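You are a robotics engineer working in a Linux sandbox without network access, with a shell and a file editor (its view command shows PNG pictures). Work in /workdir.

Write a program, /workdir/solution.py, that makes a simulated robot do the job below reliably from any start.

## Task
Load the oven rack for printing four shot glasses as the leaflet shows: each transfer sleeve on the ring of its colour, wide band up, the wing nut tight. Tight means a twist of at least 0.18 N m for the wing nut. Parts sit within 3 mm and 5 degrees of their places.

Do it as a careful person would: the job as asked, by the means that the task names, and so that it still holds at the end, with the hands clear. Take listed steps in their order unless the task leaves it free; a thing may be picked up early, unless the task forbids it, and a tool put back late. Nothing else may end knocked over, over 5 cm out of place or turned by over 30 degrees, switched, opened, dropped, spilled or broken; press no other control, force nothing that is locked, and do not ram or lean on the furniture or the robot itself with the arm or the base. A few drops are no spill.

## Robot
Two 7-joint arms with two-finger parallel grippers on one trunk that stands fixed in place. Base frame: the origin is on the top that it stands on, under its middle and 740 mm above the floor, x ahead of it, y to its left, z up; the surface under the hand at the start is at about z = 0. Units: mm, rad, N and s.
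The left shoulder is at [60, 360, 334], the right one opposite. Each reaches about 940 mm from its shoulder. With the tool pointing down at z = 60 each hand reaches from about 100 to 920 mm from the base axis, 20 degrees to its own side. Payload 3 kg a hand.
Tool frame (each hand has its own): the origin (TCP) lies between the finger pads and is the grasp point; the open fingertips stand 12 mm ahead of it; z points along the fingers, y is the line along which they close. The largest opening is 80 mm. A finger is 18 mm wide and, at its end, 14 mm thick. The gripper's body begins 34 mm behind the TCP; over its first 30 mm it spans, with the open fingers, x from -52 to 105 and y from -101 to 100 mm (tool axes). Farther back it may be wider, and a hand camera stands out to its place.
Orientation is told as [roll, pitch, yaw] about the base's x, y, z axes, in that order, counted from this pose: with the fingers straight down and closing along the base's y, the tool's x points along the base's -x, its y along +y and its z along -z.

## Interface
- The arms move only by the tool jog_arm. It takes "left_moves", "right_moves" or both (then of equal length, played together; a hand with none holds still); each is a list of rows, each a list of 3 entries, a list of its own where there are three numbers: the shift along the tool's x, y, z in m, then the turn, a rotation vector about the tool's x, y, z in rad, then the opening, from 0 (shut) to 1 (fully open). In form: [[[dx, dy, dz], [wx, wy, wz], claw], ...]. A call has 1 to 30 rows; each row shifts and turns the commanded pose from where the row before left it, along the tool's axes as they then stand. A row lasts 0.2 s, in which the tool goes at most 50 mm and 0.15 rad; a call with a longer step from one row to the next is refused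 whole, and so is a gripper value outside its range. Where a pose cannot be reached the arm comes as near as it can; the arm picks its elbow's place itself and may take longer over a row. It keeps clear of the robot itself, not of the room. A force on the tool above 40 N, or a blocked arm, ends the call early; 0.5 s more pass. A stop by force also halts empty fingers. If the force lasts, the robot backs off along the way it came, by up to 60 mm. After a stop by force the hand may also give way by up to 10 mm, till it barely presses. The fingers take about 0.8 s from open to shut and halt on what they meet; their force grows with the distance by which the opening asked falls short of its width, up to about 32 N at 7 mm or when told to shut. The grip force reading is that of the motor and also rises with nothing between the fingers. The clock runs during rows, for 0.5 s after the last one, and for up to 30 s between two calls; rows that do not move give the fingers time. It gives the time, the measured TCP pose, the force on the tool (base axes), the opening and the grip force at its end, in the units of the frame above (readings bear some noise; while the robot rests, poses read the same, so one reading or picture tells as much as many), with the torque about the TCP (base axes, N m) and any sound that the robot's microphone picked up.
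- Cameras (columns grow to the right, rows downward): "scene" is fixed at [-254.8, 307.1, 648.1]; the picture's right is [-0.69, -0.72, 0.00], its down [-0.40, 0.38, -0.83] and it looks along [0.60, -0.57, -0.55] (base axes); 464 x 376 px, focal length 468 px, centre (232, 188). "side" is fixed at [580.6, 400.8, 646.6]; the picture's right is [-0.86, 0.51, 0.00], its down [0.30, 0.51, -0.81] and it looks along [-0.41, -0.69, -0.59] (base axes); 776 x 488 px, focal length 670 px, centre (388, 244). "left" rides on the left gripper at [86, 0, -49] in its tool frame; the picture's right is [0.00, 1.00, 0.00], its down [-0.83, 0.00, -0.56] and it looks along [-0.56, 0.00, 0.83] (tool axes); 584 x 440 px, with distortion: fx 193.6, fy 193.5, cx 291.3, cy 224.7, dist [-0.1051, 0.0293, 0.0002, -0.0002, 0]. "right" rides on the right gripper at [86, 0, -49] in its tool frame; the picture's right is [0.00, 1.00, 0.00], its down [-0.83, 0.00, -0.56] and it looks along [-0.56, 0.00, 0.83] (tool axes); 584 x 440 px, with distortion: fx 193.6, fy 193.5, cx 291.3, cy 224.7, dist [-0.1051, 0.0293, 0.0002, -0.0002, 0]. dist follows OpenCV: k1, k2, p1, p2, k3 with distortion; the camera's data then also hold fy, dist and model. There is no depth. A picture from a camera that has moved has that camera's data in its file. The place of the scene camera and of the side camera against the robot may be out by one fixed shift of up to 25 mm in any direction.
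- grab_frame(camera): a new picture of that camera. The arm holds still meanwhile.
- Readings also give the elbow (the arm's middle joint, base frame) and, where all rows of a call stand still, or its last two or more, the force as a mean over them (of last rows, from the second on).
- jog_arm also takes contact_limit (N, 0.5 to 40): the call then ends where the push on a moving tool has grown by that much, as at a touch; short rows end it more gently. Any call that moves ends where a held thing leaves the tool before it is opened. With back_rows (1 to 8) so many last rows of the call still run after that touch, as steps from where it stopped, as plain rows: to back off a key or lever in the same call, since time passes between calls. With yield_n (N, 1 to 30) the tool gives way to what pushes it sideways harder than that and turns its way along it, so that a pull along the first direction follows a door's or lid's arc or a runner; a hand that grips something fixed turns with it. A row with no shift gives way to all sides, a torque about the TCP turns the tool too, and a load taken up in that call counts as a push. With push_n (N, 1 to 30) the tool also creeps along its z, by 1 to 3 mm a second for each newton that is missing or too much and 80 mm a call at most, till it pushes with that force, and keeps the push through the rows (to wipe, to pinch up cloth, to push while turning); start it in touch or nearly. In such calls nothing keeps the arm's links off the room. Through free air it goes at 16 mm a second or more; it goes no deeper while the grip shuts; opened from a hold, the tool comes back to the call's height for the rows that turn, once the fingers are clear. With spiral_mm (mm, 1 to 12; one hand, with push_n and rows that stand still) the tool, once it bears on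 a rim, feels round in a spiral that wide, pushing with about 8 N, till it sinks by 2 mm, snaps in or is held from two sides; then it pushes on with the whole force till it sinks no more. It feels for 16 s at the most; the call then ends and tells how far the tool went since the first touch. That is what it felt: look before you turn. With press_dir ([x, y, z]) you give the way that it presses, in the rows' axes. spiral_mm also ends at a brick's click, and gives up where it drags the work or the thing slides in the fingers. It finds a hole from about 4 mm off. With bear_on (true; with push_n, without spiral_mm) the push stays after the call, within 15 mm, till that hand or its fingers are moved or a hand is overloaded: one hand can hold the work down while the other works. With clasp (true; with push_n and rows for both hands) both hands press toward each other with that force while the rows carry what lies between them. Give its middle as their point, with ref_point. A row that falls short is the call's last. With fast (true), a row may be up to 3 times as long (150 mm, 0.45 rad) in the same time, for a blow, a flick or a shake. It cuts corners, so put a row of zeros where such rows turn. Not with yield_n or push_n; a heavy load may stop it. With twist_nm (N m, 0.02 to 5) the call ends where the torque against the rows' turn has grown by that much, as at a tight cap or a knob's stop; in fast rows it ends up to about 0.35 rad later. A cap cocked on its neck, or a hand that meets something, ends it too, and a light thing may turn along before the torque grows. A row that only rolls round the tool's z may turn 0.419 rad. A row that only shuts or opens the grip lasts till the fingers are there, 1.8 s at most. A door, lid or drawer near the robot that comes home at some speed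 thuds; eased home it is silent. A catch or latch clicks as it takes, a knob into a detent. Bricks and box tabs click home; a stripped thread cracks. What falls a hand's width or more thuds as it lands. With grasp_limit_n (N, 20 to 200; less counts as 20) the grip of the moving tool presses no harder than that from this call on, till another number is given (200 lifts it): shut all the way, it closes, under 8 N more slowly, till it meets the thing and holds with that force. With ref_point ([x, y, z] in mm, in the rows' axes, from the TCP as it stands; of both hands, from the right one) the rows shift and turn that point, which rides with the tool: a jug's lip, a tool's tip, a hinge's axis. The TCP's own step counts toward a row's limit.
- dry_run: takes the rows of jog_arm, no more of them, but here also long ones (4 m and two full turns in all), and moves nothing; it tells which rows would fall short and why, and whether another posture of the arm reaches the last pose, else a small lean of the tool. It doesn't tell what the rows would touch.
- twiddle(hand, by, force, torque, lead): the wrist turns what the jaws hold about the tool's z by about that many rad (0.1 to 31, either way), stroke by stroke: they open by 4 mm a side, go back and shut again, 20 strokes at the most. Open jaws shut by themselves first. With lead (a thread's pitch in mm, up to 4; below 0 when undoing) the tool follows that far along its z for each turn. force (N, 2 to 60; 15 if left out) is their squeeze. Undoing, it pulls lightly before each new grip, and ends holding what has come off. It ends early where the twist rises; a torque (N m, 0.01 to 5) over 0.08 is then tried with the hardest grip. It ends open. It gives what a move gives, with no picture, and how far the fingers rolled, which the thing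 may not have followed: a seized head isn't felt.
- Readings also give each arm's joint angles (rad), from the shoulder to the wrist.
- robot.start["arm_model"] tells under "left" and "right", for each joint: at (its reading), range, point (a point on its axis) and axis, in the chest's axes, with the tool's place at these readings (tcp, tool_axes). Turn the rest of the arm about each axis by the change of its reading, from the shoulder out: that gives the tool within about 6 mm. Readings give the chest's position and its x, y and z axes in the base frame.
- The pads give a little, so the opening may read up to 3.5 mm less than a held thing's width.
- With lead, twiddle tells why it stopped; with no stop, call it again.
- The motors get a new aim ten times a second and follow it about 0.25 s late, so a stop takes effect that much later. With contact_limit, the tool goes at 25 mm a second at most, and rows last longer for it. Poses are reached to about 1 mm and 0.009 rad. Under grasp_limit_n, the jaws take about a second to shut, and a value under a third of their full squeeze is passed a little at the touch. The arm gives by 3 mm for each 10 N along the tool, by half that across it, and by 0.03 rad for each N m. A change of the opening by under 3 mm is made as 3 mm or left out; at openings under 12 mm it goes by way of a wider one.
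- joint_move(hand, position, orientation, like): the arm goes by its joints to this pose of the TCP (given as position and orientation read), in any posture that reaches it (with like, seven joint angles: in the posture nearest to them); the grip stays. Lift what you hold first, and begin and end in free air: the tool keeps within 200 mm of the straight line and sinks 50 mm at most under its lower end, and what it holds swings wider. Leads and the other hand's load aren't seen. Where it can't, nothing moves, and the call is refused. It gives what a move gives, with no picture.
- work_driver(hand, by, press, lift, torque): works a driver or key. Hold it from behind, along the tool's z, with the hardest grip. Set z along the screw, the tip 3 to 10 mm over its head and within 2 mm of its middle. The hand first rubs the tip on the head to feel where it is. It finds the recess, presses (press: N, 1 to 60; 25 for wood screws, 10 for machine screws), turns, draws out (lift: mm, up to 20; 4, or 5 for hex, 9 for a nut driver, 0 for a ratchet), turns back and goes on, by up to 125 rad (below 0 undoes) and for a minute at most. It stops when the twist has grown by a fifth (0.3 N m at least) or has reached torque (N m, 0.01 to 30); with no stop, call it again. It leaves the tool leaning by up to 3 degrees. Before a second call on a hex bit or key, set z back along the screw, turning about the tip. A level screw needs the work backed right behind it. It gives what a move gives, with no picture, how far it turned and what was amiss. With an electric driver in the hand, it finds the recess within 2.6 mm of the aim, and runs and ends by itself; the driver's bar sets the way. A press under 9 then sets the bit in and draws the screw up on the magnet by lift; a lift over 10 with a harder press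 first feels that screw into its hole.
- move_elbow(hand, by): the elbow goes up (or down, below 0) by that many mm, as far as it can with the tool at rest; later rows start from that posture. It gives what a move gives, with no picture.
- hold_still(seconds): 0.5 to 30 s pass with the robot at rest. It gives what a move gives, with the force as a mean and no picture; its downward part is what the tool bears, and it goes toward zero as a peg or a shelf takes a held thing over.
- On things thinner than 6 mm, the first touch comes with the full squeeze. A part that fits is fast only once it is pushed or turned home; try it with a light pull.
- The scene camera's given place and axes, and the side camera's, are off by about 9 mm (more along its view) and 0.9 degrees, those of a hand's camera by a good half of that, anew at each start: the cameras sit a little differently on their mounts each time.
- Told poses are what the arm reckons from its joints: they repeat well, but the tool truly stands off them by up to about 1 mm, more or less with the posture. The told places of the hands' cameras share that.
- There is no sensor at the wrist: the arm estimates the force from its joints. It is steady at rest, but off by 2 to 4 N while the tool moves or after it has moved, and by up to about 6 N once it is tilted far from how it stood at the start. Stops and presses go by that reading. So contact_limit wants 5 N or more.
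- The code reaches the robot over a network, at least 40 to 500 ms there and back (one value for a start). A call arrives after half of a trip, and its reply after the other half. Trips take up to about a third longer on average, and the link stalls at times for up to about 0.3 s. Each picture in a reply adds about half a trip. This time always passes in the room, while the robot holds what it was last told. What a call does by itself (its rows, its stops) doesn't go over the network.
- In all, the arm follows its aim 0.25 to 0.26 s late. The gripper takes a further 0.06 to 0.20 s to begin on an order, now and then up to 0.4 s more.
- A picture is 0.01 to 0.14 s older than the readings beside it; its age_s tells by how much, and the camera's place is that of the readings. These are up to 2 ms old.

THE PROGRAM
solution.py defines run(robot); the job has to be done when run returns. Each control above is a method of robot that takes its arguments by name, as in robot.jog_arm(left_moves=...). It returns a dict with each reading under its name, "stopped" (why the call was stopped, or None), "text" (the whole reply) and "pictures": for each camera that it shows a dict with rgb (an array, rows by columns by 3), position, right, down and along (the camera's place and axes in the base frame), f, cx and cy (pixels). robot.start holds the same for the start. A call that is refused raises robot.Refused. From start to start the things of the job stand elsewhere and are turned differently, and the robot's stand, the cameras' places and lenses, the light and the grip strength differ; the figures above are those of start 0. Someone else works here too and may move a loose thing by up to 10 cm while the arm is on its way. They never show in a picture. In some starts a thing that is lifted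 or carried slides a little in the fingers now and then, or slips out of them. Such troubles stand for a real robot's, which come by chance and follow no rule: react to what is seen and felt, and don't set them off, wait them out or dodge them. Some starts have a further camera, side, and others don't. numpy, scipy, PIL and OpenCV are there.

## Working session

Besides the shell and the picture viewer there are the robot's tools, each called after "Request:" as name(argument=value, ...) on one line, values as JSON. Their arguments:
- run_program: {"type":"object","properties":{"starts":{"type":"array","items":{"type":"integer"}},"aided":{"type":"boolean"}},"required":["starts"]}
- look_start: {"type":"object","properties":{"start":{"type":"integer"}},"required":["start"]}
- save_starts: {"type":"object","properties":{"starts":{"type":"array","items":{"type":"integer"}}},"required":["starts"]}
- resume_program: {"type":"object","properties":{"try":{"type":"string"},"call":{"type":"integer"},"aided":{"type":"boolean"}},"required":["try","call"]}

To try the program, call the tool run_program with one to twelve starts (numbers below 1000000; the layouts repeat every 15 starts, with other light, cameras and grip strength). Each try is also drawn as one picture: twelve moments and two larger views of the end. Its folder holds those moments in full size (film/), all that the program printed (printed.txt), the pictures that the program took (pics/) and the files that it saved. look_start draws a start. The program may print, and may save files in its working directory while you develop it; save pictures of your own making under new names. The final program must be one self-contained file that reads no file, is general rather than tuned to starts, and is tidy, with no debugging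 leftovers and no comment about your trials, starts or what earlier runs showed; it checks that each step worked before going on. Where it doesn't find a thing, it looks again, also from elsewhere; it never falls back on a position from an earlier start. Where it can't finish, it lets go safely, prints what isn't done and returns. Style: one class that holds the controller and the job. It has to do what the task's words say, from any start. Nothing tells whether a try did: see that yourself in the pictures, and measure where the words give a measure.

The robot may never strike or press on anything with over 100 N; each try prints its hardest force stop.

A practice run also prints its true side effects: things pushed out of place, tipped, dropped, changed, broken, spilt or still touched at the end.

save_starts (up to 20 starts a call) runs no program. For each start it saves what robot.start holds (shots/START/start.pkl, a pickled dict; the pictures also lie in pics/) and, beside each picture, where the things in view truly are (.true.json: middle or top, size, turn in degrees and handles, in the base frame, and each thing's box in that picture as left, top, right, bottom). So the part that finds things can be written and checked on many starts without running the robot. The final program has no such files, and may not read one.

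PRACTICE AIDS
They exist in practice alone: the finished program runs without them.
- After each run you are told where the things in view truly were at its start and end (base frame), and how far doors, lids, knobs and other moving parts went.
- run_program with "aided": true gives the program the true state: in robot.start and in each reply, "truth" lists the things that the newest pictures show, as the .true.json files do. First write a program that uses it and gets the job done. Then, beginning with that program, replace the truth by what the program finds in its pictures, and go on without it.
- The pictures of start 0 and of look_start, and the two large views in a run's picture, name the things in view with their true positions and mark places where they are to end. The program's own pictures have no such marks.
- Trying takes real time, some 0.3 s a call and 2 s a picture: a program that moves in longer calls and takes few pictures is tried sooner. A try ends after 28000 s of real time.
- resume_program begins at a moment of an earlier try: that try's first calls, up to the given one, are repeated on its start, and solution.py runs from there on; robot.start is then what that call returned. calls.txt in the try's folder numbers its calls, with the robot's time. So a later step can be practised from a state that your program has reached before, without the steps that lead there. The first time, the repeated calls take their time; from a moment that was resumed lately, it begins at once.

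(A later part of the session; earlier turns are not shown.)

```bash
cd /workdir; cat src/e_job.py | head -270
```

```text
    # ---- handling one part ----

    def carry_to(self, foot, yaw, **options):
        """Moves the hand straight so that its part is square to the table at a place; False if it does not get there."""
        axes = turn(2, yaw) @ turn(1, self.held.lean) @ self.held.axes.T
        tcp = foot - axes @ self.held.foot
        return self.line(tcp, axes, **options) and length(self.pose()[0] - tcp) < 4

    def held_pose(self):
        tcp, axes = self.pose()
        return tcp + axes @ self.held.foot, axes @ self.held.axes

    def hangs(self):
        """Whether the fingers still have their part."""
        return abs(self.reading('width') - self.held.sort.width) < 3.5 and self.reading('finger_force') > 1.2

    def has_slid(self):
        return (PADS - self.held.foot) @ self.held.axes[:, 2] > self.held.sort.hold + 4

    def measure_held(self, view):
        """Finds how the part sits in the fingers."""
        held, (tcp, tool), view = self.held, self.pose(), copy(view)
        up, view.load = held.axes[:, 2], NO_BALLS
        frame = np.stack([np.cross((0, 1, 0), up), (0, 1, 0), up], 1)
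        spread = (2, 1, 1, .5, 1.5, .001 if held.name in ROUND else 2)

        def in_hand(p):
            spin = Rotation.from_rotvec(frame @ p[3:] / 50).as_matrix()
            return PADS + spin @ (held.foot - PADS) + frame @ p[:3], spin @ held.axes

        def fit(guess):
            def stage(p):
                foot, axes = in_hand(guess + p)
                return view, tcp + tool @ foot, tool @ axes

            fitted, quality = match([(held.name, NO_BALLS, stage)], spread, SEARCH)
            return quality, guess + fitted

        quality, change = fit(np.zeros(6))
        if quality < .55:
            fits = [fit(np.array([0, 0, drop, 0, tilt, 0.])) for drop in range(5, -21, -5) for tilt in (-10, 0, 10)]
            merits = [found - .004 * abs(p[2]) - .012 * abs(p[4]) for found, p in fits]
            if max(merits) > quality + .04:
                quality, change = fit(fits[np.argmax(merits)][1])
        if quality > .33:
            held.foot, held.axes = in_hand(change)

    def sight(self, part):
        """Looks whether a loose part is still about where it was, and takes over its place."""
        found = self.refit(part, [self.look()], (6, 4, 2.5, 1.5))
        if found.quality > .35:
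            put(part, found.foot, found.axes)
        return found.quality > .35

    def fetch(self, part, hold):
        """Takes a part from the table; True once it hangs in the fingers at the hover."""
        sort, way, axes = hold.sort, hold.pick, attitude(hold.pick.yaw, hold.pick.pitch)
        if not self.travel(way.q):
            return False
        self.grip(sort.opening)
        grasp, start = thing(part.name, PADS, part.yaw, part.lean), part.yaw
        grasp.axes, grasp.sort = axes.T @ grasp.axes, sort
        grasp.foot = PADS - sort.hold * grasp.axes[:, 2] - (0, hold.side * sort.aside, 0)

        def reach(height, **options):
            tool = part.axes @ grasp.axes.T
            tcp = part.foot + height * UP - tool @ grasp.foot
            return self.line(tcp, tool, **options) and length(self.pose()[0] - tcp) < 4

        care = dict(contact_limit=10) if self.leeway else {}
        there = self.sight(part) and reach(25, **care) and self.sight(part) and reach(22, **care) and reach(0, contact_limit=7)
        self.held = grasp
        if there:
            self.grip(sort.squeeze)
            there = self.hangs()
        if not there:
            self.grip(sort.opening)
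        foot = self.held_pose()[0]
        self.carry_to(np.array([*foot[:2], max(foot[2], clear_height(part))]), part.yaw, step=8.)
        self.carry_to(way.hover, start)
        if there and self.hangs():
            self.parts = [other for other in self.parts if other is not part]
            self.measure_held(self.look())
            return True
        self.held = None
        return False

    def aim(self, seat):
        """Measures the rack and the held part in one picture; gives the place for its foot, or None if the rack is gone."""
        view = self.look()
        self.measure_held(view)
        rack = self.refit(self.rack, [view], (6, 4, 2.5, 1.5), rise=1)
        rings = self.rack.foot + np.vstack(SHAPES['rack'].rims) @ self.rack.axes.T
        if rack.quality > .4:
            self.move_rack(rack)
        elif in_sight(view, rings, self.blockers()).mean() > .25:
            return None
        return self.goal(self.held.name, seat).foot

    def insert(self, seat, yaw):
        """Lowers the held part onto its peg or rod; True once it is down."""
        sort = SORTS[self.held.name]
        for attempt in range(4):
            for _ in range(4):
                foot = self.aim(seat)
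                if foot is None or not self.hangs():
                    return False
                above = foot + (sort.entry + 7 - sort.seat) * UP
                now, axes = self.held_pose()
                if length((now - above) * (1, 1, .1)) < .5 and length(axes[:2, 2]) < .02:
                    break
                self.carry_to(above, yaw)
            down = foot + (sort.release - sort.seat) * UP
            if self.carry_to(above - 11 * UP, yaw, step=2.5, contact_limit=6):
                self.carry_to(down - 1.5 * UP, yaw, contact_limit=6)
            elif attempt and not sort.soft:
                self.jog([(np.zeros(3), np.zeros(3))] * 3, push_n=8, spiral_mm=3, press_dir=(-UP @ self.pose()[1]).tolist())
                self.measure_held(self.look())
                self.carry_to(self.held_pose()[0], yaw)
            if self.held_pose()[0][2] < down[2] + min((sort.entry - sort.release) / 3, 7):
                return True
            self.carry_to(above, yaw, step=8.)
        return False

    def stand(self, foot, yaw):
        """Lowers the held part onto the table; True once it is down."""
        self.measure_held(self.look())
        self.carry_to(foot + 25 * UP, yaw)
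        self.carry_to(foot - UP, yaw, contact_limit=6)
        return self.held_pose()[0][2] < foot[2] + 20

    def deliver(self, part, goal, way, yaw):
        """Takes the held part to a place, lets go of it there and draws back; True if it is seen there."""
        sort = self.held.sort
        if not (self.travel(way.q) and self.hangs()):
            return False
        self.held.lean = goal.lean
        down = self.insert(goal.seat, yaw) if goal.seat else self.stand(goal.foot, yaw)
        foot = self.held_pose()[0]
        if down:
            self.grip(sort.opening)
        self.carry_to(np.array([*foot[:2], max(foot[2], clear_height(goal))]), yaw)
        self.carry_to(way.hover, yaw)
        if not down:
            return False
        self.held, part.seat, part.lean = None, goal.seat, goal.lean
        view, foot[2] = self.look(), goal.foot[2]
        spins = np.arange(-12, 12) * np.pi / 48 if part.name == 'cross' else [0.]
        found = max((self.refit(thing(part.name, foot, yaw + spin, goal.lean), [view]) for spin in spins),
                    key=lambda fit: fit.quality)
        put(part, foot, found.axes)
        self.parts.append(part)
        return found.quality > .25

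    def transfer(self, part, goal, hold):
        """Takes a part to a place on the rack or on the table, else back; True if it is seen at the goal."""
        yaw = hold.place.yaw + part.yaw - hold.pick.yaw
        if part.name == 'cross':
            yaw = yaw - fold(yaw - goal.yaw, np.pi / 2)
        if self.fetch(part, hold) and self.has_slid() and self.deliver(part, copy(part), hold.pick, part.yaw):
            self.fetch(part, hold)
        way = hold.place if self.held else hold.pick
        if self.held and self.deliver(part, goal, way, yaw):
            return True
        self.mishaps.append(way.q)
        if self.held and self.hangs():
            self.deliver(part, copy(part), hold.pick, part.yaw)
        if self.held and self.hangs():
            raise Unfinished(f'a {part.name} could not be put down')
        self.held = None
        self.grip(hold.sort.opening)
        return False

    def free_spots(self, part):
        """Places amid those where parts have stood, well apart and in easy reach, with the most room around them."""
        spots = table_points(0, 10).reshape(-1, 3)
        hull = cv2.convexHull(np.float32(self.ground))
        known = np.array([cv2.pointPolygonTest(hull, spot[:2], True) for spot in spots]) > -25
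        spots = spots[known & (abs(length((spots - SHOULDER)[:, :2]) - 350) < 130) & (self.off_rack(spots) > 45)]
        room = self.room_gap(np.hstack([spots + 40 * UP, np.zeros((len(spots), 1))])[:, None], self.posts(part))
        chosen = []
        for spot in spots[np.argsort(-room)][:(room > SORTS[part.name].radius + 15).sum()]:
            if all(length(spot - other) > 40 for other in chosen):
                chosen.append(spot)
        return chosen[:12]

    def access(self, part, options, posts):
        """How well the hand gets at a part, summed over some holds."""
        return sum(np.clip(max(way.ease for way in self.strokes(part, hold, posts)), 0, .5) for hold in options)

    def relay(self, part, goal, least):
        """A free spot from where a part can be taken in a better hold, and the hold to get it there; or None.

        A part on its side is stood up, or else laid down where it can be stood up from.
        """
        stands = [thing(part.name, spot, np.arctan2(*(spot - SHOULDER)[1::-1])) for spot in self.free_spots(part)]
        stops = [(stand, goal) for stand in stands]
        posts = self.posts(part)
        if not stands or self.access(part, holds(part), posts) <= least / 2:
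            return None
        if part.lean:
            upright = max(stands, key=lambda stand: self.access(stand, holds(part)[:4], posts))
            beds = [lying(part.name, stand.foot, yaw) for stand in stands for yaw in YAWS[::4]]
            stops += [(bed, upright) for bed in beds if self.room_gap(balls_of(bed), posts) > 5]
        for stop, end in stops:
            first = self.plan_transfer(part, stop)
            if first and first.ease > least:
                second = self.plan_transfer(stop, end, part)
                if second and second.ease > least:
                    return stop, first
        return None

    def plan_nudge(self, part, posts):
        """The way to push a part that lies on its side to where it can be taken, with the shut fingers."""
        best, sort = SimpleNamespace(ease=0.), SORTS[part.name]
        for distance, quarter in product((30, 55, 85), range(4)) if part.lean else ():
            push = heading(part.yaw + quarter * np.pi / 2)
            beds = [lying(part.name, middle_of(part) + share * distance * push, part.yaw) for share in (.4, .7, 1)]
            if min(self.room_gap(balls_of(bed), posts) for bed in beds) < self.leeway + 2:
                continue
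            access = self.access(beds[-1], holds(part), posts)
            extent, corner = (sort.radius, 2) if quarter % 2 else (sort.height / 2, 9)
            edge = middle_of(part) * (1, 1, 0) - extent * push + 22 * UP
            for pitch in np.radians([0, 25, 42, 58]) if access > best.ease else ():
                behind, ahead = edge - (17 + corner + 14 * pitch) * push, edge + (distance - 12) * push
                points = np.array([behind + 140 * UP, behind, ahead, ahead + 110 * UP])
                axes = attitude(YAWS, pitch)
                ease, q = self.postures(np.tile(points, (len(YAWS), 1, 1)), axes, 0, posts)
                clear = ball_gap(placed(hand_balls(self.hand, 0), axes, behind), balls_of(part)) > corner
                ease = np.minimum(ease, access) * clear
                if ease.max() > best.ease:
                    best = SimpleNamespace(ease=ease.max(), q=q[ease.argmax()], axes=axes[ease.argmax()], points=points)
        return best

    def nudge(self, part):
        """Pushes a part that lies on its side into the open; False if there is no way to."""
        way = self.plan_nudge(part, self.posts(part))
        if way.ease < .04:
            return False
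        self.mishaps.append(way.q)
        if self.travel(way.q):
            self.grip(0)
            if self.line(way.points[1], way.axes, contact_limit=7):
                self.line(way.points[2], way.axes, contact_limit=7)
            self.line(self.pose()[0] + 110 * UP)
        return True

    def plan_clearing(self, part):
        """A loose neighbour that keeps the hand from a part, a free spot for it, and the hold; or None."""
        others = sorted((other for other in self.parts if not other.seat and other is not part),
                        key=lambda other: length(other.foot - middle_of(part)))
        rooms = [self.posts(part, *others[:count]) for count in range(5)]
        gains = np.diff([self.access(part, holds(part), posts) or self.plan_nudge(part, posts).ease for posts in rooms])
        for other in (other for other, gain in zip(others, gains) if gain > .15):
            for spot in self.free_spots(other):
                stop = thing(other.name, spot, other.yaw)
                hold = length(spot - middle_of(part)) > 160 and self.plan_transfer(other, stop)
                if hold:
                    return other, stop, hold
        return None

    def shift_rack(self, to):
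        """Lifts the rack a little by its rod and stands it at a place close by; True if it is seen afterwards."""
        best = (.15,)
        posts = self.posts()
        posts = posts[length(posts[:, :2] - self.rack.foot[:2]) > 8]
        for pitch in np.radians([34, 26, 42, 50]):
            axes = attitude(YAWS, pitch)
            pads = np.array([(*self.rack.foot[:2], 150), (*self.rack.foot[:2], ROD_HOLD), (*to, ROD_HOLD), (*to, 150)])
```

```bash
cd /workdir; cat src/e_job.py | tail -n +271; cat src/f_tail.py
```

```text
            ease, q = self.postures(pads - apply(axes, PADS)[:, None], axes, 30, posts)
            best = max(best, (ease.max(), axes[ease.argmax()], q[ease.argmax()]), key=lambda option: option[0])
        if len(best) == 1 or not self.travel(best[2]):
            return True
        self.grip(30)
        if not self.sight_rack():
            return False
        start, there, lead = self.rack.foot, np.array([*to, 0.]), ROD_HOLD * UP - best[1] @ PADS
        if self.line(start + lead + 30 * UP, best[1]) and self.line(start + lead, best[1], contact_limit=7):
            self.grip(0, grasp_limit_n=20)
            if self.grip(0, grasp_limit_n=200) > 4:
                self.line(start + lead + 7 * UP, step=3.)
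                self.line(there + lead + 7 * UP, step=4.)
                self.line(there + lead - UP, step=2.)
            self.grip(30)
        foot = (self.pose()[0] - lead) * (1, 1, 0)
        self.line(foot + lead + 45 * UP, best[1])
        self.shifted = self.shifted + (foot - start)[:2]
        self.move_rack(thing('rack', foot, self.rack.yaw))
        return self.sight_rack()

    def sight_rack(self):
        rack = self.refit(self.rack, [self.look()], (8, 6, 4, 2.5, 1.5))
        if rack.quality > .4:
            self.move_rack(rack)
        return rack.quality > .4

    # ---- the wing nut ----

    def right_nut(self, nut):
        """Takes a tipped nut by the tips of its wings and sets it down nearer to upright, or at least better turned."""
        posts, wings = self.posts(nut), nut.axes[:, 0]
        yaw = np.arctan2(-wings[0], wings[1])
        yaw += np.pi * (nut.axes[:, 2] @ heading(yaw) < 0)
        pivot = nut.foot + 16 * nut.axes[:, 2] - 20 * abs(wings[2]) * UP
        spot = [*self.free_spots(nut), pivot][0]

        def ways(floor, yaws, pitch):
            axes = attitude(yaws, np.radians(pitch))
            balls = placed(hand_balls(self.hand, 60), axes[0], np.zeros(3))
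            tcp = floor + (3 - (balls[:, 2] - balls[:, 3]).min()) * UP
            ease, q = self.postures(np.tile([tcp + 130 * UP, tcp], (len(yaws), 1, 1)), axes, 60, posts)
            return [SimpleNamespace(tcp=tcp, axes=axes[k], ease=ease[k], q=q[k]) for k in range(len(yaws))]

        for backward, before, after in RIGHTINGS:
            pick, = ways(pivot, [yaw + np.pi * backward], before)
            if pick.ease < .1:
                continue
            pairs = zip(ways(spot, YAWS, after), ways(spot, YAWS + np.pi * (1 - backward), RIGHTINGS[0][1]))
            place, _ = max(pairs, key=lambda pair: min(pair[0].ease, .5) + .3 * np.clip(pair[1].ease, 0, 1))
            if place.ease > .1 and self.travel(pick.q):
                break
        else:
            return
        self.grip(60)
        if self.line(pick.tcp + 25 * UP, pick.axes) and self.line(pick.tcp, pick.axes, contact_limit=7):
            for opening in (60, 0):
                self.opening[self.hand] = opening
                self.jog([(np.zeros(3), np.zeros(3))] * 7, push_n=6)
        self.line(self.pose()[0] + 130 * UP)
        if 10 < self.reading('width') < 50 and self.travel(place.q):
            self.line(place.tcp, place.axes, contact_limit=6)
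            self.grip(60)
            self.line(place.tcp + 130 * UP)

    def plan_turning(self, nut):
        """The yaw and posture above the nut from which the hand, pointing down, can roll by half a turn."""
        points = np.tile(nut.foot + np.outer([75, 16, 8], UP), (len(YAWS), 1, 1))
        posts = self.posts(nut)
        ease, q = self.postures(points, attitude(YAWS, 0), 56, posts[length(posts[:, :2] - nut.foot[:2]) > 8], np.pi + .1)
        return SimpleNamespace(ease=ease.max(), q=q[ease.argmax()], yaw=YAWS[ease.argmax()])

    def nut_views(self, way):
        """Three pictures over half a turn of the hand above the nut."""
        if not self.travel(way.q):
            raise Unfinished('the hand has no way to the wing nut')
        views = [self.look()]
        for _ in range(2):
            self.roll(np.pi / 2)
            views.append(self.look())
        return views

    def spot_nut(self, views):
        """The nut's height and yaw on its rod, by its colour."""
        yaws, feet = np.arange(0, np.pi, .05), self.rack.foot + np.outer(np.arange(92, 122, .5), UP)
        points = feet[:, None, None] + BRASS @ inverse(turn(2, yaws))
        score = np.mean([sample(likeness(chroma(view.rgb) - view.white, 'brass').astype(np.float32), project(view, points))
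                         for view in views], (0, 3))
        height, yaw = np.unravel_index(cv2.GaussianBlur(score, (0, 0), 1.5).argmax(), score.shape)
        if score[height, yaw] < .6:
            raise Unfinished('the wing nut is not to be seen on its rod')
        return thing('nut', feet[height], yaws[yaw], seat='rod')

    def run_down(self, tcp, spare):
        """Turns the nut by half turns until it holds the twist twice running. spare: the roll left for the first stroke."""
        stalls, twist = 0, 0.
        for _ in range(40):
            if self.grip(0) < 10:
                break
            made = self.roll(spare, .13, twist_nm=.3)
            stalls = stalls + 1 if self.now['stopped'] and made < .25 else 0
            if self.now['stopped']:
                made += self.roll(min(spare - made, .1), .05)
            spare, loaded = spare - made, self.reading('wrist_torque')[2]
            self.grip(56)
            before, twist = twist, loaded - self.reading('wrist_torque')[2]
            if before > SNUG and twist > TIGHT and made < 1 or stalls == 4:
                return True
            if spare < .1:
                spare -= self.roll(-np.pi)
                self.line(tcp, attitude(self.reading('orientation')[2], 0))
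        self.grip(56)
        return False

    def tighten(self):
        """Tightens the wing nut with the left hand, which has the room to roll above it."""
        if not self.travel(AWAY):
            raise Unfinished('the right arm cannot make room at the wing nut')
        self.hand = 'left'
        way = self.plan_turning(next(part for part in self.parts if part.name == 'nut'))
        if way.ease <= 0:
            raise Unfinished('the hand has no room to turn the wing nut')
        self.grip(56)
        views = self.nut_views(way)
        self.find_rack(views)
        nut = loose = self.spot_nut(views)
        for _ in range(3):
            spare = (nut.yaw - way.yaw) % np.pi
            self.roll(-spare)
            tcp, axes = self.on_rack(0, 0, NUT_SEAT + 15.5), attitude(way.yaw + spare - np.pi, 0)
            tight = self.line(tcp + 32 * UP, axes) and self.line(tcp, axes, contact_limit=7) and self.run_down(tcp, spare)
            self.line(self.pose()[0] + 65 * UP)
            nut = self.spot_nut(self.nut_views(way))
            if tight and nut.foot[2] < max(NUT_SEAT + 2, loose.foot[2] - 6):
                return
        raise Unfinished('the wing nut is not tight')

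    # ---- the job ----

    def seats(self, name):
        """The places of a sort on the rack, the nearest to the arm first."""
        if name in ('cross', 'nut'):
            return ['rod']
        return sorted(PEGS, key=lambda colour: length((self.on_rack(*PEGS[colour], 0) - SHOULDER)[:2]))

    def goal(self, name, seat):
        return thing(name, self.on_rack(*PEGS.get(seat, (0, 0)), SORTS[name].seat),
                     self.rack.yaw + np.pi / 4 * (name == 'cross'), seat=seat)

    def in_place(self, part):
        """Whether a part is on its seat, and the cross square over the glasses."""
        return part.seat and (part.name != 'cross' or abs(fold(part.yaw - self.goal('cross', 'rod').yaw, np.pi / 2)) < ASKEW)

    def open_seats(self, name):
        taken = [part.seat for part in self.parts if part.name == name and self.in_place(part)]
        return [seat for seat in self.seats(name) if seat not in taken]

    def plan_next(self, name):
        """The handiest transfer that brings a part of a sort nearer to one of the open seats; or None."""
        loose = sorted((part for part in self.parts if part.name == name and not self.in_place(part)),
                       key=lambda part: -length((part.foot - SHOULDER)[:2]))
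        pairs = [(part, self.goal(name, seat)) for seat in self.open_seats(name)
                 for part in loose if part.colour in (False, seat)]
        if not pairs:
            return None
        options = []
        for part, goal in pairs if name == 'sleeve' else pairs[:len(loose)]:
            hold = None if part.lean and name == 'wrap' else self.plan_transfer(part, goal)
            options.append((hold.ease if hold else -1, part, goal, hold))
            if options[-1][0] > .5:
                break
        ease, part, goal, hold = max(options, key=lambda option: option[0])
        if ease < .25 and not part.seat:
            goal, hold = self.relay(part, goal, max(ease + .15, 0)) or (goal, hold)
        return (part, goal, hold) if hold else self.plan_clearing(part)

    def load_next(self, name):
        """Makes the next transfer, at need with less than the usual margins; False if the table has to be surveyed."""
        for part in self.parts:
            if part.lean and part.name == name == 'nut':
                self.right_nut(part)
                return False
        for leeway in (0., 2., 4.):
            self.leeway = leeway
            plan = self.plan_next(name)
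            done = plan and self.transfer(*plan)
            if plan or any(self.nudge(part) for part in self.parts if part.name == name):
                break
        self.leeway = 0.
        return done

    def inspect(self, name):
        """Whether all parts of a sort are seen on their seats from around the rack."""
        views = self.views_from(RACK_STATIONS, self.rack.foot)
        return all(self.shows(part, views) for part in self.parts if part.name == name)

    def load_all(self, name):
        """One step of the leaflet."""
        to = self.plan_rack_shift() if name != 'nut' else None
        if to is not None and not self.shift_rack(to):
            self.survey()
        setbacks = 0
        for _ in range(20):
            if not self.open_seats(name):
                if name == 'nut' or self.inspect(name):
                    return
            elif self.load_next(name):
                continue
            setbacks += 1
            if setbacks > 7:
                break
            self.survey(name)
            if not self.open_seats(name):
                return
        raise Unfinished(f'a {name} is not to be seen' if self.missing(name) else f'a {name} would not go on the rack')

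    def withdraw(self):
        """Stands down whatever is still held and takes the hand out of the way."""
        if self.held and self.hangs():
            self.line(self.pose()[0] - self.held_pose()[0][2] * UP, contact_limit=6)
            self.grip(self.held.sort.opening)
        self.held, tcp = None, self.pose()[0]
        self.line(np.array([*tcp[:2], max(tcp[2], 180)]), contact_limit=15)
        self.travel(PARKED)

    def run(self):
        steps = ['the glasses', 'the sleeves', 'the wraps', 'the cross', 'the wing nut', 'tightening it']
        try:
            for hand in SIDE:
                self.hand = hand
                self.line(np.array([*self.pose()[0][:2], max(self.pose()[0][2], 380)]))
            self.travel(PARKED)
            self.hand = 'right'
            self.survey()
            for name in SORTS:
                self.load_all(name)
                steps.pop(0)
            self.tighten()
            print('The rack is loaded and the wing nut is tight.')
        except (Unfinished, self.robot.Refused) as reason:
            print(f'Stopped: {reason}. Not done: {", ".join(steps)}.')
        self.withdraw()


def run(robot):
    RackLoader(robot).run()
```

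```bash
cd /workdir; for d in runs/039_start*; do echo == $d; grep -E "right_nut|STEP|spot_dropped|Traceback|Error|END" $d/trace.txt | cut -c1-200; done
```

```text
== runs/039_start0
  < spot_dropped_nut [11] = [<nut [ 454.96 -254.13    9.34] y85 tilt92.2 q2.08>] (36s)
  > right_nut <nut [ 454.89 -254.1     9.34] y85 tilt92.2 q2.08>
  < right_nut  = None (14s)
  < spot_dropped_nut [11] = [<nut [176.02 -55.52  -0.03] y41 tilt1.5 q2.26>] (31s)
STEP done
END real 1072 s, robot 341 s, 169 calls, 53 pics
== runs/039_start1
  < spot_dropped_nut [11] = [<nut [ 399.74 -341.6     8.77] y-95 tilt91.8 q2.14>] (24s)
  > right_nut <nut [ 399.84 -341.6     8.77] y-95 tilt91.8 q2.14>
  < right_nut  = None
  < spot_dropped_nut [11] = [<nut [ 400.18 -341.58    8.78] y-92 tilt92.7 q2.14>] (14s)
  > right_nut <nut [ 400.31 -341.6     8.78] y-91 tilt92.7 q2.14>
  < right_nut  = None
  < spot_dropped_nut [11] = [<nut [ 399.62 -341.36    8.13] y-99 tilt90.7 q2.14>] (13s)
  > right_nut <nut [ 399.98 -341.39    8.13] y-98 tilt90.7 q2.14>
  < right_nut  = None
  < spot_dropped_nut [11] = [<nut [ 400.22 -341.86    8.55] y-94 tilt92.0 q2.11>] (9s)
  > right_nut <nut [ 400.1  -341.84    8.55] y-94 tilt92.0 q2.11>
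  < right_nut  = None
  < spot_dropped_nut [11] = [<nut [ 399.74 -341.84    8.51] y-93 tilt92.6 q2.15>] (25s)
  > right_nut <nut [ 399.86 -341.82    8.51] y-92 tilt92.6 q2.15>
  < right_nut  = None
  < spot_dropped_nut [11] = [<nut [ 399.7  -341.56    8.4 ] y-95 tilt91.9 q2.17>] (23s)
  > right_nut <nut [ 399.8  -341.58    8.4 ] y-95 tilt91.9 q2.17>
  < right_nut  = None
  < spot_dropped_nut [11] = [<nut [ 399.78 -341.74    8.35] y-95 tilt91.6 q2.17>] (24s)
  > right_nut <nut [ 399.73 -341.77    8.35] y-96 tilt91.6 q2.17>
  < right_nut  = None
STEP UNFINISHED a nut would not go on the rack
END real 1060 s, robot 426 s, 189 calls, 89 pics
== runs/039_start10
  < spot_dropped_nut [11] = [<nut [ 509.81 -451.7    -0.53] y-29 tilt0.3 q1.93>] (24s)
STEP done
END real 406 s, robot 188 s, 120 calls, 39 pics
== runs/039_start3
  < spot_dropped_nut [11] = [<nut [ 414.95 -315.58    9.14] y72 tilt93.5 q2.14>] (34s)
  > right_nut <nut [ 414.86 -315.59    9.14] y72 tilt93.5 q2.14>
  < right_nut  = None
  < spot_dropped_nut [11] = [<nut [ 414.32 -315.66    9.71] y77 tilt92.6 q2.12>] (25s)
  > right_nut <nut [ 414.26 -315.66    9.71] y77 tilt92.6 q2.12>
  < right_nut  = None
  < spot_dropped_nut [11] = [<nut [ 414.47 -315.41    8.82] y81 tilt91.0 q2.11>] (25s)
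  > right_nut <nut [ 414.8  -315.38    8.82] y81 tilt91.0 q2.11>
  < right_nut  = None
  < spot_dropped_nut [11] = [<nut [ 414.66 -315.73    9.71] y76 tilt92.5 q2.10>] (21s)
  > right_nut <nut [ 414.96 -315.79    9.71] y77 tilt92.5 q2.10>
  < right_nut  = None
  < spot_dropped_nut [11] = [<nut [ 414.48 -315.86    9.5 ] y75 tilt92.5 q2.10>] (31s)
  > right_nut <nut [ 414.54 -315.84    9.5 ] y75 tilt92.5 q2.10>
  < right_nut  = None
  < spot_dropped_nut [11] = [<nut [ 414.36 -315.51    9.02] y80 tilt91.3 q2.13>] (32s)
  > right_nut <nut [ 414.5  -315.53    9.02] y80 tilt91.3 q2.13>
  < right_nut  = None
  < spot_dropped_nut [11] = [<nut [ 414.96 -315.32    9.02] y79 tilt91.8 q2.11>] (25s)
  > right_nut <nut [ 414.87 -315.29    9.02] y79 tilt91.8 q2.11>
  < right_nut  = None
STEP UNFINISHED a nut would not go on the rack
END real 1116 s, robot 394 s, 202 calls, 91 pics
== runs/039_start4
  < spot_dropped_nut [11] = [<nut [ 412.07 -299.52   21.52] y-20 tilt179.0 q1.93>] (26s)
  > right_nut <nut [ 412.1  -299.53   21.52] y-20 tilt179.0 q1.93>
  < right_nut  = None
  < spot_dropped_nut [11] = [<nut [ 412.41 -299.43   21.31] y160 tilt179.2 q1.89>] (21s)
  > right_nut <nut [ 412.4  -299.44   21.31] y159 tilt179.2 q1.89>
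  < right_nut  = None
  < spot_dropped_nut [11] = [<nut [ 412.49 -299.47   21.44] y160 tilt178.5 q1.90>] (26s)
  > right_nut <nut [ 412.49 -299.47   21.44] y160 tilt178.5 q1.90>
  < right_nut  = None
  < spot_dropped_nut [11] = [<nut [ 413.07 -299.25   21.16] y159 tilt178.0 q1.88>] (26s)
  > right_nut <nut [ 413.08 -299.22   21.16] y160 tilt178.0 q1.88>
  < right_nut  = None
  < spot_dropped_nut [11] = [<nut [ 412.31 -299.69   21.18] y160 tilt178.8 q1.84>] (25s)
  > right_nut <nut [ 412.31 -299.71   21.18] y160 tilt178.8 q1.84>
  < right_nut  = None
  < spot_dropped_nut [11] = [<nut [ 412.3  -299.88   21.23] y-21 tilt178.6 q1.87>] (29s)
  > right_nut <nut [ 412.28 -299.89   21.23] y-21 tilt178.6 q1.87>
  < right_nut  = None
  < spot_dropped_nut [11] = [<nut [ 412.72 -299.64   20.85] y-21 tilt179.7 q1.94>] (25s)
  > right_nut <nut [ 412.7  -299.64   20.85] y-21 tilt179.7 q1.94>
  < right_nut  = None
STEP UNFINISHED a nut would not go on the rack
END real 1125 s, robot 406 s, 203 calls, 91 pics
== runs/039_start6
  < spot_dropped_nut [11] = [<nut [ 413.47 -324.66    9.61] y-97 tilt92.8 q2.18>] (32s)
  > right_nut <nut [ 413.58 -324.67    9.61] y-96 tilt92.8 q2.18>
  < right_nut  = None (16s)
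  < spot_dropped_nut [11] = [<nut [ 443.45 -329.2    10.33] y63 tilt98.3 q2.16>] (33s)
  > right_nut <nut [ 443.4  -329.13   10.33] y63 tilt98.3 q2.16>
  < right_nut  = None (16s)
  < spot_dropped_nut [11] = [<nut [ 421.54 -291.37    9.65] y149 tilt91.0 q2.10>] (28s)
  > right_nut <nut [ 421.57 -291.27    9.65] y149 tilt91.0 q2.10>
  < right_nut  = None
  < spot_dropped_nut [11] = [<nut [ 421.82 -291.51    9.2 ] y149 tilt90.8 q2.10>] (26s)
  > right_nut <nut [ 421.97 -291.25    9.2 ] y149 tilt90.8 q2.10>
  < right_nut  = None
  < spot_dropped_nut [11] = [<nut [ 422.56 -290.76    9.24] y143 tilt89.9 q2.09>] (25s)
  > right_nut <nut [ 422.44 -290.99    9.24] y144 tilt89.9 q2.09>
  < right_nut  = None (12s)
  < spot_dropped_nut [11] = [<nut [ 398.67 -272.43   10.26] y-56 tilt92.5 q2.16>] (29s)
  > right_nut <nut [ 398.99 -272.23   10.26] y-55 tilt92.5 q2.16>
  < right_nut  = None
  < spot_dropped_nut [11] = [<nut [ 399.37 -272.04    9.02] y-66 tilt90.3 q2.12>] (25s)
  > right_nut <nut [ 399.43 -271.96    9.02] y-65 tilt90.3 q2.12>
  < right_nut  = None
STEP UNFINISHED a nut would not go on the rack
END real 1124 s, robot 473 s, 237 calls, 91 pics
== runs/039_start7
  < spot_dropped_nut [10] = [<nut [ 417.45 -204.79    7.31] y51 tilt90.4 q2.17>] (31s)
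  > right_nut <nut [ 417.04 -204.65    7.31] y52 tilt90.4 q2.17>
  < right_nut  = None
  < spot_dropped_nut [11] = [<nut [ 417.34 -205.04    7.51] y46 tilt89.2 q2.16>] (19s)
  > right_nut <nut [ 417.19 -204.95    7.51] y46 tilt89.2 q2.16>
  < right_nut  = None
  < spot_dropped_nut [11] = [<nut [ 417.39 -204.36    8.01] y69 tilt95.2 q2.11>] (24s)
  > right_nut <nut [ 417.34 -204.35    8.01] y69 tilt95.2 q2.11>
  < right_nut  = None
  < spot_dropped_nut [10] = [<nut [ 412.17 -206.04   17.85] y121 tilt132.2 q2.15>] (21s)
  > right_nut <nut [ 411.93 -205.87   17.85] y122 tilt132.2 q2.15>
  < right_nut  = None
  < spot_dropped_nut [11] = [<nut [ 417.49 -204.96    7.29] y47 tilt89.7 q2.18>] (13s)
  > right_nut <nut [ 417.39 -204.76    7.29] y48 tilt89.7 q2.18>
  < right_nut  = None
  < spot_dropped_nut [10] = [<nut [ 411.55 -206.44   18.  ] y124 tilt135.0 q2.13>] (17s)
  > right_nut <nut [ 411.48 -206.4    18.  ] y124 tilt135.0 q2.13>
  < right_nut  = None
  < spot_dropped_nut [10] = [<nut [ 413.82 -204.65   14.67] y121 tilt121.9 q2.15>] (23s)
  > right_nut <nut [ 413.87 -204.72   14.67] y121 tilt121.9 q2.15>
  < right_nut  = None
STEP UNFINISHED a nut would not go on the rack
END real 1069 s, robot 425 s, 197 calls, 88 pics
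== runs/039_start8
  < spot_dropped_nut [11] = [<nut [ 357.22 -335.2    23.63] y177 tilt145.5 q2.06>] (30s)
  > right_nut <nut [ 357.23 -335.19   23.63] y177 tilt145.5 q2.06>
  < right_nut  = None
  < spot_dropped_nut [11] = [<nut [ 359.22 -334.78   16.58] y166 tilt126.5 q1.99>] (30s)
  > right_nut <nut [ 359.23 -334.83   16.58] y166 tilt126.5 q1.99>
  < right_nut  = None
  < spot_dropped_nut [11] = [<nut [ 358.87 -334.39   17.3 ] y160 tilt124.7 q1.98>] (20s)
  > right_nut <nut [ 358.92 -334.42   17.3 ] y160 tilt124.7 q1.98>
  < right_nut  = None
  < spot_dropped_nut [11] = [<nut [ 358.91 -334.71   17.95] y152 tilt124.7 q1.96>] (15s)
  > right_nut <nut [ 358.97 -334.74   17.95] y151 tilt124.7 q1.96>
  < right_nut  = None
  < spot_dropped_nut [11] = [<nut [ 357.99 -334.8    21.68] y177 tilt139.9 q2.09>] (14s)
  > right_nut <nut [ 357.96 -334.76   21.68] y178 tilt139.9 q2.09>
  < right_nut  = None
  < spot_dropped_nut [11] = [<nut [ 357.3  -334.82   22.26] y177 tilt144.6 q2.11>] (22s)
  > right_nut <nut [ 357.34 -334.84   22.26] y177 tilt144.6 q2.11>
  < right_nut  = None
  < spot_dropped_nut [11] = [<nut [ 359.25 -334.67   17.33] y169 tilt129.1 q1.97>] (33s)
  > right_nut <nut [ 359.34 -334.75   17.33] y169 tilt129.1 q1.97>
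  < right_nut  = None
STEP UNFINISHED a nut would not go on the rack
END real 1099 s, robot 440 s, 206 calls, 91 pics
```

```bash
cd /workdir; cat src/d_move.py; cat dev/st.py
```

```text
    # ---- readings and plain moves ----

    def reading(self, name):
        return np.array(self.now[f'{self.hand}_{name}'])

    def pose(self):
        return self.reading('position'), Rotation.from_euler('xyz', self.reading('orientation')).as_matrix() @ DOWN

    def other_arm(self):
        """The resting arm and the camera mast as balls."""
        hand = OTHER[self.hand]
        return np.vstack(arm_balls(hand, np.array(self.now[hand + '_joint angles'])) + [MAST])

    def load(self):
        """The held part as balls in the tool's frame."""
        return balls_of(self.held) if self.held else NO_BALLS

    def jog(self, rows, **options):
        """Plays rows of (shift in mm, turn); False if the call was stopped."""
        claw = min(self.opening[self.hand] / 80, 1.)
        rows = [[(np.asarray(shift) / 1000).tolist(), np.asarray(spin, float).tolist(), claw] for shift, spin in rows]
        self.now = self.robot.jog_arm(**{self.hand + '_moves': rows}, **options)
        return not self.now['stopped']

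    def line(self, tcp, axes=None, step=20., **options):
        """Moves the TCP straight to a pose; False if the move was stopped."""
        start, start_axes = self.pose()
        spin = np.zeros(3) if axes is None else Rotation.from_matrix(start_axes.T @ axes).as_rotvec()
        count = int(np.clip(np.ceil(max(length(tcp - start) / step, length(spin) / .12)), 1, 30))
        steps = [start_axes @ Rotation.from_rotvec(spin * row / count).as_matrix() for row in range(count)]
        return self.jog([((tcp - start) @ at / count, spin / count) for at in steps], **options)

    def roll(self, angle, speed=.39, **options):
        """Rolls the tool about its own axis; gives the angle that it made."""
        before, count = self.reading('joint angles')[6], int(abs(angle) / speed) + 1
        self.jog([(np.zeros(3), UP * angle / count)] * count, **options)
        return SIDE[self.hand] * (self.reading('joint angles')[6] - before)

    def grip(self, opening, **options):
        """Drives the fingers to an opening and returns the width that they reach."""
        self.opening[self.hand] = opening
        self.jog([(np.zeros(3), np.zeros(3))], **options)
        return self.reading('width')

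    # ---- planning ----

    def on_rack(self, x, y, z):
        return self.rack.foot + turn(2, self.rack.yaw) @ (x, y, z)

    def posts(self, *left_out):
        """All that stands on the table, as upright posts."""
        if self.rack is None:
            return self.clutter
        posts = [(*self.on_rack(0, 0, 0)[:2], 6, ROD_TOP)]
        posts += [(*self.on_rack(*peg, 0)[:2], 15.5, PEG_TOP) for peg in PEGS.values()]
        posts += [(*self.on_rack(x, y, 0)[:2], 20, PLATE) for x in np.linspace(-68, 68, 7) for y in (-68, 68)]
        posts += [(*self.on_rack(x, y, 0)[:2], 20, PLATE) for y in np.linspace(-45, 45, 5) for x in (-68, 68)]
        for part in self.parts:
            if not any(part is other for other in left_out):
                balls = balls_of(part)
                posts += [(x, y, radius, z + (radius if z > 2 else 4)) for x, y, z, radius in balls]
        return np.vstack([posts, self.clutter, BEYOND])

    def room_gap(self, balls, posts):
        near = posts[posts[:, 3] > (balls[..., 2] - balls[..., 3]).min() - 40]
        bounds = np.minimum.reduce([AREA[1] + 25 - balls[..., 0], balls[..., 1] - self.wall, balls[..., 2] + 8])
        return np.minimum((bounds - balls[..., 3]).min(-1), post_gap(balls, near)) + self.leeway

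    def arm_ease(self, q, posts):
        """How well the links keep off the robot and the room: 1 is ample, 0 touches."""
        links = arm_balls(self.hand, q)
        robot = np.minimum(ball_gap(np.concatenate(links[:3], -2), np.concatenate(links[5:], -2)),
                           ball_gap(np.concatenate(links[3:], -2), self.other_arm()))
        elbow = self.room_gap(np.concatenate(links[2:5], -2), posts)
        forearm = self.room_gap(links[5], posts)
        wrist = np.minimum(self.room_gap(links[6], posts), links[6][..., 0].min(-1) - BEHIND)
        return np.minimum.reduce([(robot - 12) / 20, (elbow - 25) / 35, (forearm - 14) / 25, (wrist - 6) / 25])

    def postures(self, points, axes, opening, posts, sweep=0.):
        """For each tool attitude, the ease of a stroke through its points, and the posture at the first.

        sweep: a roll about the tool's z that has to be possible at the last point.
        """
        points = points.transpose(1, 0, 2)
        reach = length(posts[:, :2] - points[0, :, :2].mean(0)) - posts[:, 2]
        fine = np.concatenate([points[:1]] + [np.linspace(a, b, 4)[1:] for a, b in zip(points, points[1:])])
        hand_ease = self.room_gap(placed(hand_balls(self.hand, opening), axes, fine), posts[reach < 260]).min(0) / 8
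        hand_ease = np.minimum(hand_ease, ball_gap(placed(HAND_ZONE, axes, fine), STAND_ZONE).min(0) / 12 - .2)
        rolls = np.arange(JOINT_LOW[6] + .05, JOINT_HIGH[6], .12)
        branches = [grid.ravel() for grid in np.meshgrid(rolls, [1, -1], [1, -1])]
        q, slack = joint_angles(self.hand, points[0, :, None], axes[:, None], *branches)
        valid = (slack > .02) & (abs(q[..., 0]) < 2.2) & (hand_ease > 0)[:, None]
        which, q, slack = np.nonzero(valid)[0], [q[valid]], slack[valid]
        for shift in np.diff(points, axis=0):
            after, left = glide(self.hand, q[-1], shift[which])
            q, slack = q + [after], np.where(abs(after - q[-1]).max(-1) < .9, np.minimum(slack, left), -1)
        if sweep:
            q += [q[-1] + SIDE[self.hand] * roll * np.eye(7)[6] for roll in np.linspace(0, sweep, 9)[1:]]
        q, slack = np.array(q), np.minimum(slack, slack_of(q[-1]))
        ease, best = np.full(len(axes), -1.), np.zeros((len(axes), 7))
        for index in np.unique(which[slack > .02]):
            rows = (which == index) & (slack > .02)
            starts, each = q[0, rows], np.minimum(slack[rows] / .15, self.arm_ease(q[:, rows], posts[reach < 400]).min(0))
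            each = np.minimum(each, min(hand_ease[index], 1.4)) - .04 * length(starts - self.reading('joint angles'))
            each = np.minimum(each, each * .4 ** sum(length(starts - mishap) < .4 for mishap in self.mishaps))
            ease[index], best[index] = each.max(), starts[each.argmax()]
        return ease, best

    def strokes(self, part, hold, posts):
        """The best way in to a part's place for each tool yaw: its ease, and the posture and the part's foot at the hover."""
        sort, yaws, pitch = hold.sort, part.yaw + YAWS, hold.pitch
        if part.lean:
            yaws, pitch = np.array([part.yaw + np.pi * (pitch > 0)]), pitch - np.sign(pitch) * part.lean
        top = sort.entry + 30 if part.seat else 165 - sort.hold * np.cos(part.lean)
        heights = (max(105, top), clear_height(part), sort.release if part.seat else part.foot[2])
        axes = attitude(yaws, pitch)
        to_tcp = sort.hold * part.axes[:, 2] + hold.side * sort.aside * axes[..., 1] - apply(axes, PADS)
        around = posts[length(posts[:, :2] - part.foot[:2]) > 8]
        load = placed(part_balls(part.name), part.axes, np.zeros(3))
        ways = [SimpleNamespace(yaw=yaw, pitch=pitch, ease=-9.) for yaw in yaws]
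        for out in (40, 0, 80):
            feet = np.tile([[*part.foot[:2], z] for z in heights], (len(yaws), 1, 1))
            feet[:, 0] += out * heading(yaws)
            eases, postures = self.postures(feet + to_tcp[:, None], axes, sort.opening, around)
            gaps = post_gap(placed(load, np.eye(3), np.linspace(feet[:, 1], feet[:, 0], 6)), around)
            eases[gaps.min(0) < np.minimum(gaps[0] - 1, 8)] = -1
            for way, ease, q, hover in zip(ways, eases, postures, feet[:, 0]):
                if ease > way.ease + .1:
                    way.ease, way.q, way.hover = ease, q, hover
            if sum(way.ease > .8 for way in ways) > len(ways) / 7:
                break
        return ways

    def plan_transfer(self, part, goal, *left_out):
        """One hold that suits both the part's place and the goal, with the ways in to both; or None."""
        posts, best, fits = self.posts(part, *left_out), None, True
        if part.name not in ROUND:
            fits = abs(fold(YAWS[:, None] - YAWS, 2 * np.pi / SORTS[part.name].fold)) < .01
        if part.name == 'nut':
            fits = (abs(fold(YAWS[:, None], np.pi)) < .53) & (fits | bool(goal.seat))
        for hold in holds(part):
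            if best and best.worth > .58 - .03 * hold.rank and hold.rank > best.rank:
                break
            picks = self.strokes(part, hold, posts)
            if max(way.ease for way in picks) <= 0:
                continue
            places = self.strokes(goal, hold, posts)
            pick, place = np.meshgrid(*([way.ease for way in ways] for ways in (picks, places)), indexing='ij')
            both = np.where(fits, np.minimum(pick, place) + .05 * (pick + place), -9)
            i, j = np.unravel_index(both.argmax(), both.shape)
            hold.pick, hold.place, hold.ease = picks[i], places[j], min(pick[i, j], place[i, j])
            hold.worth = hold.ease - .03 * hold.rank
            if hold.ease > 0 and (best is None or hold.worth > best.worth):
                best = hold
        return best

    def plan_rack_shift(self):
        """A nearby free place for the rack at which the arms reach all of it well."""
        loose = [balls_of(part) for part in self.parts if not part.seat]
        discs = np.vstack([balls[:, [0, 1, 3]] for balls in loose] + [self.clutter[:, :3]])
        pegs = np.array([self.on_rack(*peg, 0)[:2] for peg in PEGS.values()]) - self.rack.foot[:2]

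        def gaps(xy):
            beyond = abs((discs[:, :2] - xy) @ turn(2, self.rack.yaw)[:2, :2]) - PLATE_HALF
            return length(np.maximum(beyond, 0)) - discs[:, 2]

        def worth(xy):
            left_arm = np.linspace(SHOULDER[:2] * (1, -1), xy, 80)
            return (min(length(xy + pegs - SHOULDER[:2]).min(), 175) + min(length(left_arm - SHOULDER[:2]).min(), 205)
                    - 2 * max(length(xy - left_arm[0]) - 790, 0) - .2 * length(xy - self.rack.foot[:2]))

        here, least = self.rack.foot[:2], np.minimum(gaps(self.rack.foot[:2]) - .5, 6)
        grid = np.mgrid[-RACK_PLAY:RACK_PLAY + 1:4, -RACK_PLAY:RACK_PLAY + 1:4].reshape(2, -1).T
        places = [xy for xy in here - self.shifted + grid[length(grid) <= RACK_PLAY]
                  if all((gaps(at) > least).all() for at in np.linspace(here, xy, 4))]
        best = max(places + [here], key=worth)
        return best if worth(best) > worth(here) + 6 else None

    def travel_ease(self, q, posts):
        """The ease of the arm, of the hand with its load, of their height and place, and of the hand's tilt."""
        balls = np.vstack([hand_balls(self.hand, self.opening[self.hand]), self.load()])
        tcp, axes = tool_pose(self.hand, q)
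        balls = placed(balls, axes, tcp)
        height = (balls[..., 2] - balls[..., 3]).min(-1)
        return np.stack([self.arm_ease(q, posts), self.room_gap(balls, posts) / 25,
                         (height - 70) / 50, (tcp[..., 0] - AREA[0]) / 50, (-axes[..., 2, 2] - .2) * 4], -1)

    def route(self, goal, posts, detour):
        """A few joint-space corners that lead to the goal posture, or None. detour: not the straight way."""
        start = self.reading('joint angles')
        floors = self.travel_ease(np.array([start, goal]), posts) - .15

        def free(a, b):
            q = np.linspace(a, b, int(length(b - a) / .04) + 2)
            least = np.minimum(*(np.minimum(floor + length(q - end)[:, None], .8) for floor, end in zip(floors, (start, goal))))
            return all((self.travel_ease(q[::step], posts) >= least[::step]).all() for step in (-5, 1))

        if not detour and free(start, goal):
            return [goal]
        trees = [[[start]], [[goal]]]
        for attempt in range(1500):
            grown, met = trees[attempt % 2], trees[1 - attempt % 2]
            aim = start + (goal - start) * self.random.random() + self.random.normal(0, .3 + attempt / 600, 7)
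            aim = np.clip(aim, JOINT_LOW + .1, JOINT_HIGH - .1)
            branch = min(grown, key=lambda way: length(way[-1] - aim))
            aim = branch[-1] + (aim - branch[-1]) * min(1, .7 / length(aim - branch[-1]))
            if not free(branch[-1], aim):
                continue
            grown.append(branch + [aim])
            facing = min(met, key=lambda way: length(way[-1] - aim))
            if free(aim, facing[-1]):
                way = (grown[-1] + facing[::-1])[::1 - 2 * (attempt % 2)]
                corners, at = [], 0
                while at < len(way) - 1:
                    last = len(way) - 1 - (at == 0)
                    at = next(to for to in range(last, at, -1) if to == at + 1 or free(way[at], way[to]))
                    corners.append(way[at])
                return corners
        return None

    def swing(self, goal, depth=0):
        """One straight move in joint space, in halves if the robot will not make it whole."""
        tcp, axes = tool_pose(self.hand, goal)
        try:
            self.now = self.robot.joint_move(hand=self.hand, position=tcp.tolist(), like=goal.tolist(),
                                             orientation=Rotation.from_matrix(axes @ DOWN).as_euler('xyz').tolist())
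        except self.robot.Refused:
            middle = (self.reading('joint angles') + goal) / 2
            return depth < 2 and self.swing(middle, depth + 1) and self.swing(goal, depth + 1)
        return not self.now['stopped']

    def travel(self, goal):
        """Takes the arm, with what it holds, to a posture around all that is known; backs off where it is stopped."""
        for attempt in range(4):
            for corner in self.route(goal, self.posts(), detour=attempt > 0) or ():
                before, last_corner = self.now, self.reading('joint angles')
                if self.swing(corner):
                    if (corner == goal).all():
                        return True
                elif self.now is before or not self.now['stopped']:
                    break
                else:
                    self.swing(last_corner)
                    return False
        return False
import sys,pickle,time; sys.path.insert(0,'/workdir/dev')
import build; exec(build.source())
np.set_printoptions(precision=2,suppress=True,linewidth=220)
def log(run): return pickle.load(open('/workdir/runs/%s/log.pkl'%run,'rb'))
def at(run,k=None,L=None):
    x=RackLoader.__new__(RackLoader); L=L or log(run)
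    e=L[-1 if k is None else k]; vars(x).update(pickle.load(open('/workdir/runs/%s/state.pkl'%run,'rb')) if k is None else e['state']); x.now=e['now']
    return x
def view_of(x,e):
    x.now=e['now']; x.robot=SimpleNamespace(grab_frame=lambda camera:{'pictures':{camera:e['picture']}}); return x.look()
def drawmap(x,out,s=1.1):
    im=np.full((int(800*s),int(860*s),3),255,np.uint8); P=lambda p:(int((80-p[1])*s),int((760-p[0])*s))
    for p in sorted(x.posts(),key=lambda p:p[3]):
        c=cv2.applyColorMap(np.uint8([[min(p[3],255)]]),cv2.COLORMAP_JET)[0,0]; cv2.circle(im,P(p),int(p[2]*s),tuple(map(int,c)),-1)
    for v in range(0,800,100): cv2.putText(im,str(v),P((v,75)),0,.4,(0,0,0)); cv2.putText(im,str(-v),P((-20,-v)),0,.4,(0,0,0))
    cv2.line(im,P((0,x.wall)),P((760,x.wall)),(0,0,0)); 
    for p in x.parts: cv2.putText(im,p.name,P(p.foot),0,.4,(0,0,0))
    cv2.imwrite(out,im)
_at=at
def at(run,k=None,L=None):
    x=_at(run,k,L)
    for p in x.parts+[x.rack]:
        if p is not None and not hasattr(p,'lean'): p.lean=0.
    return x
```

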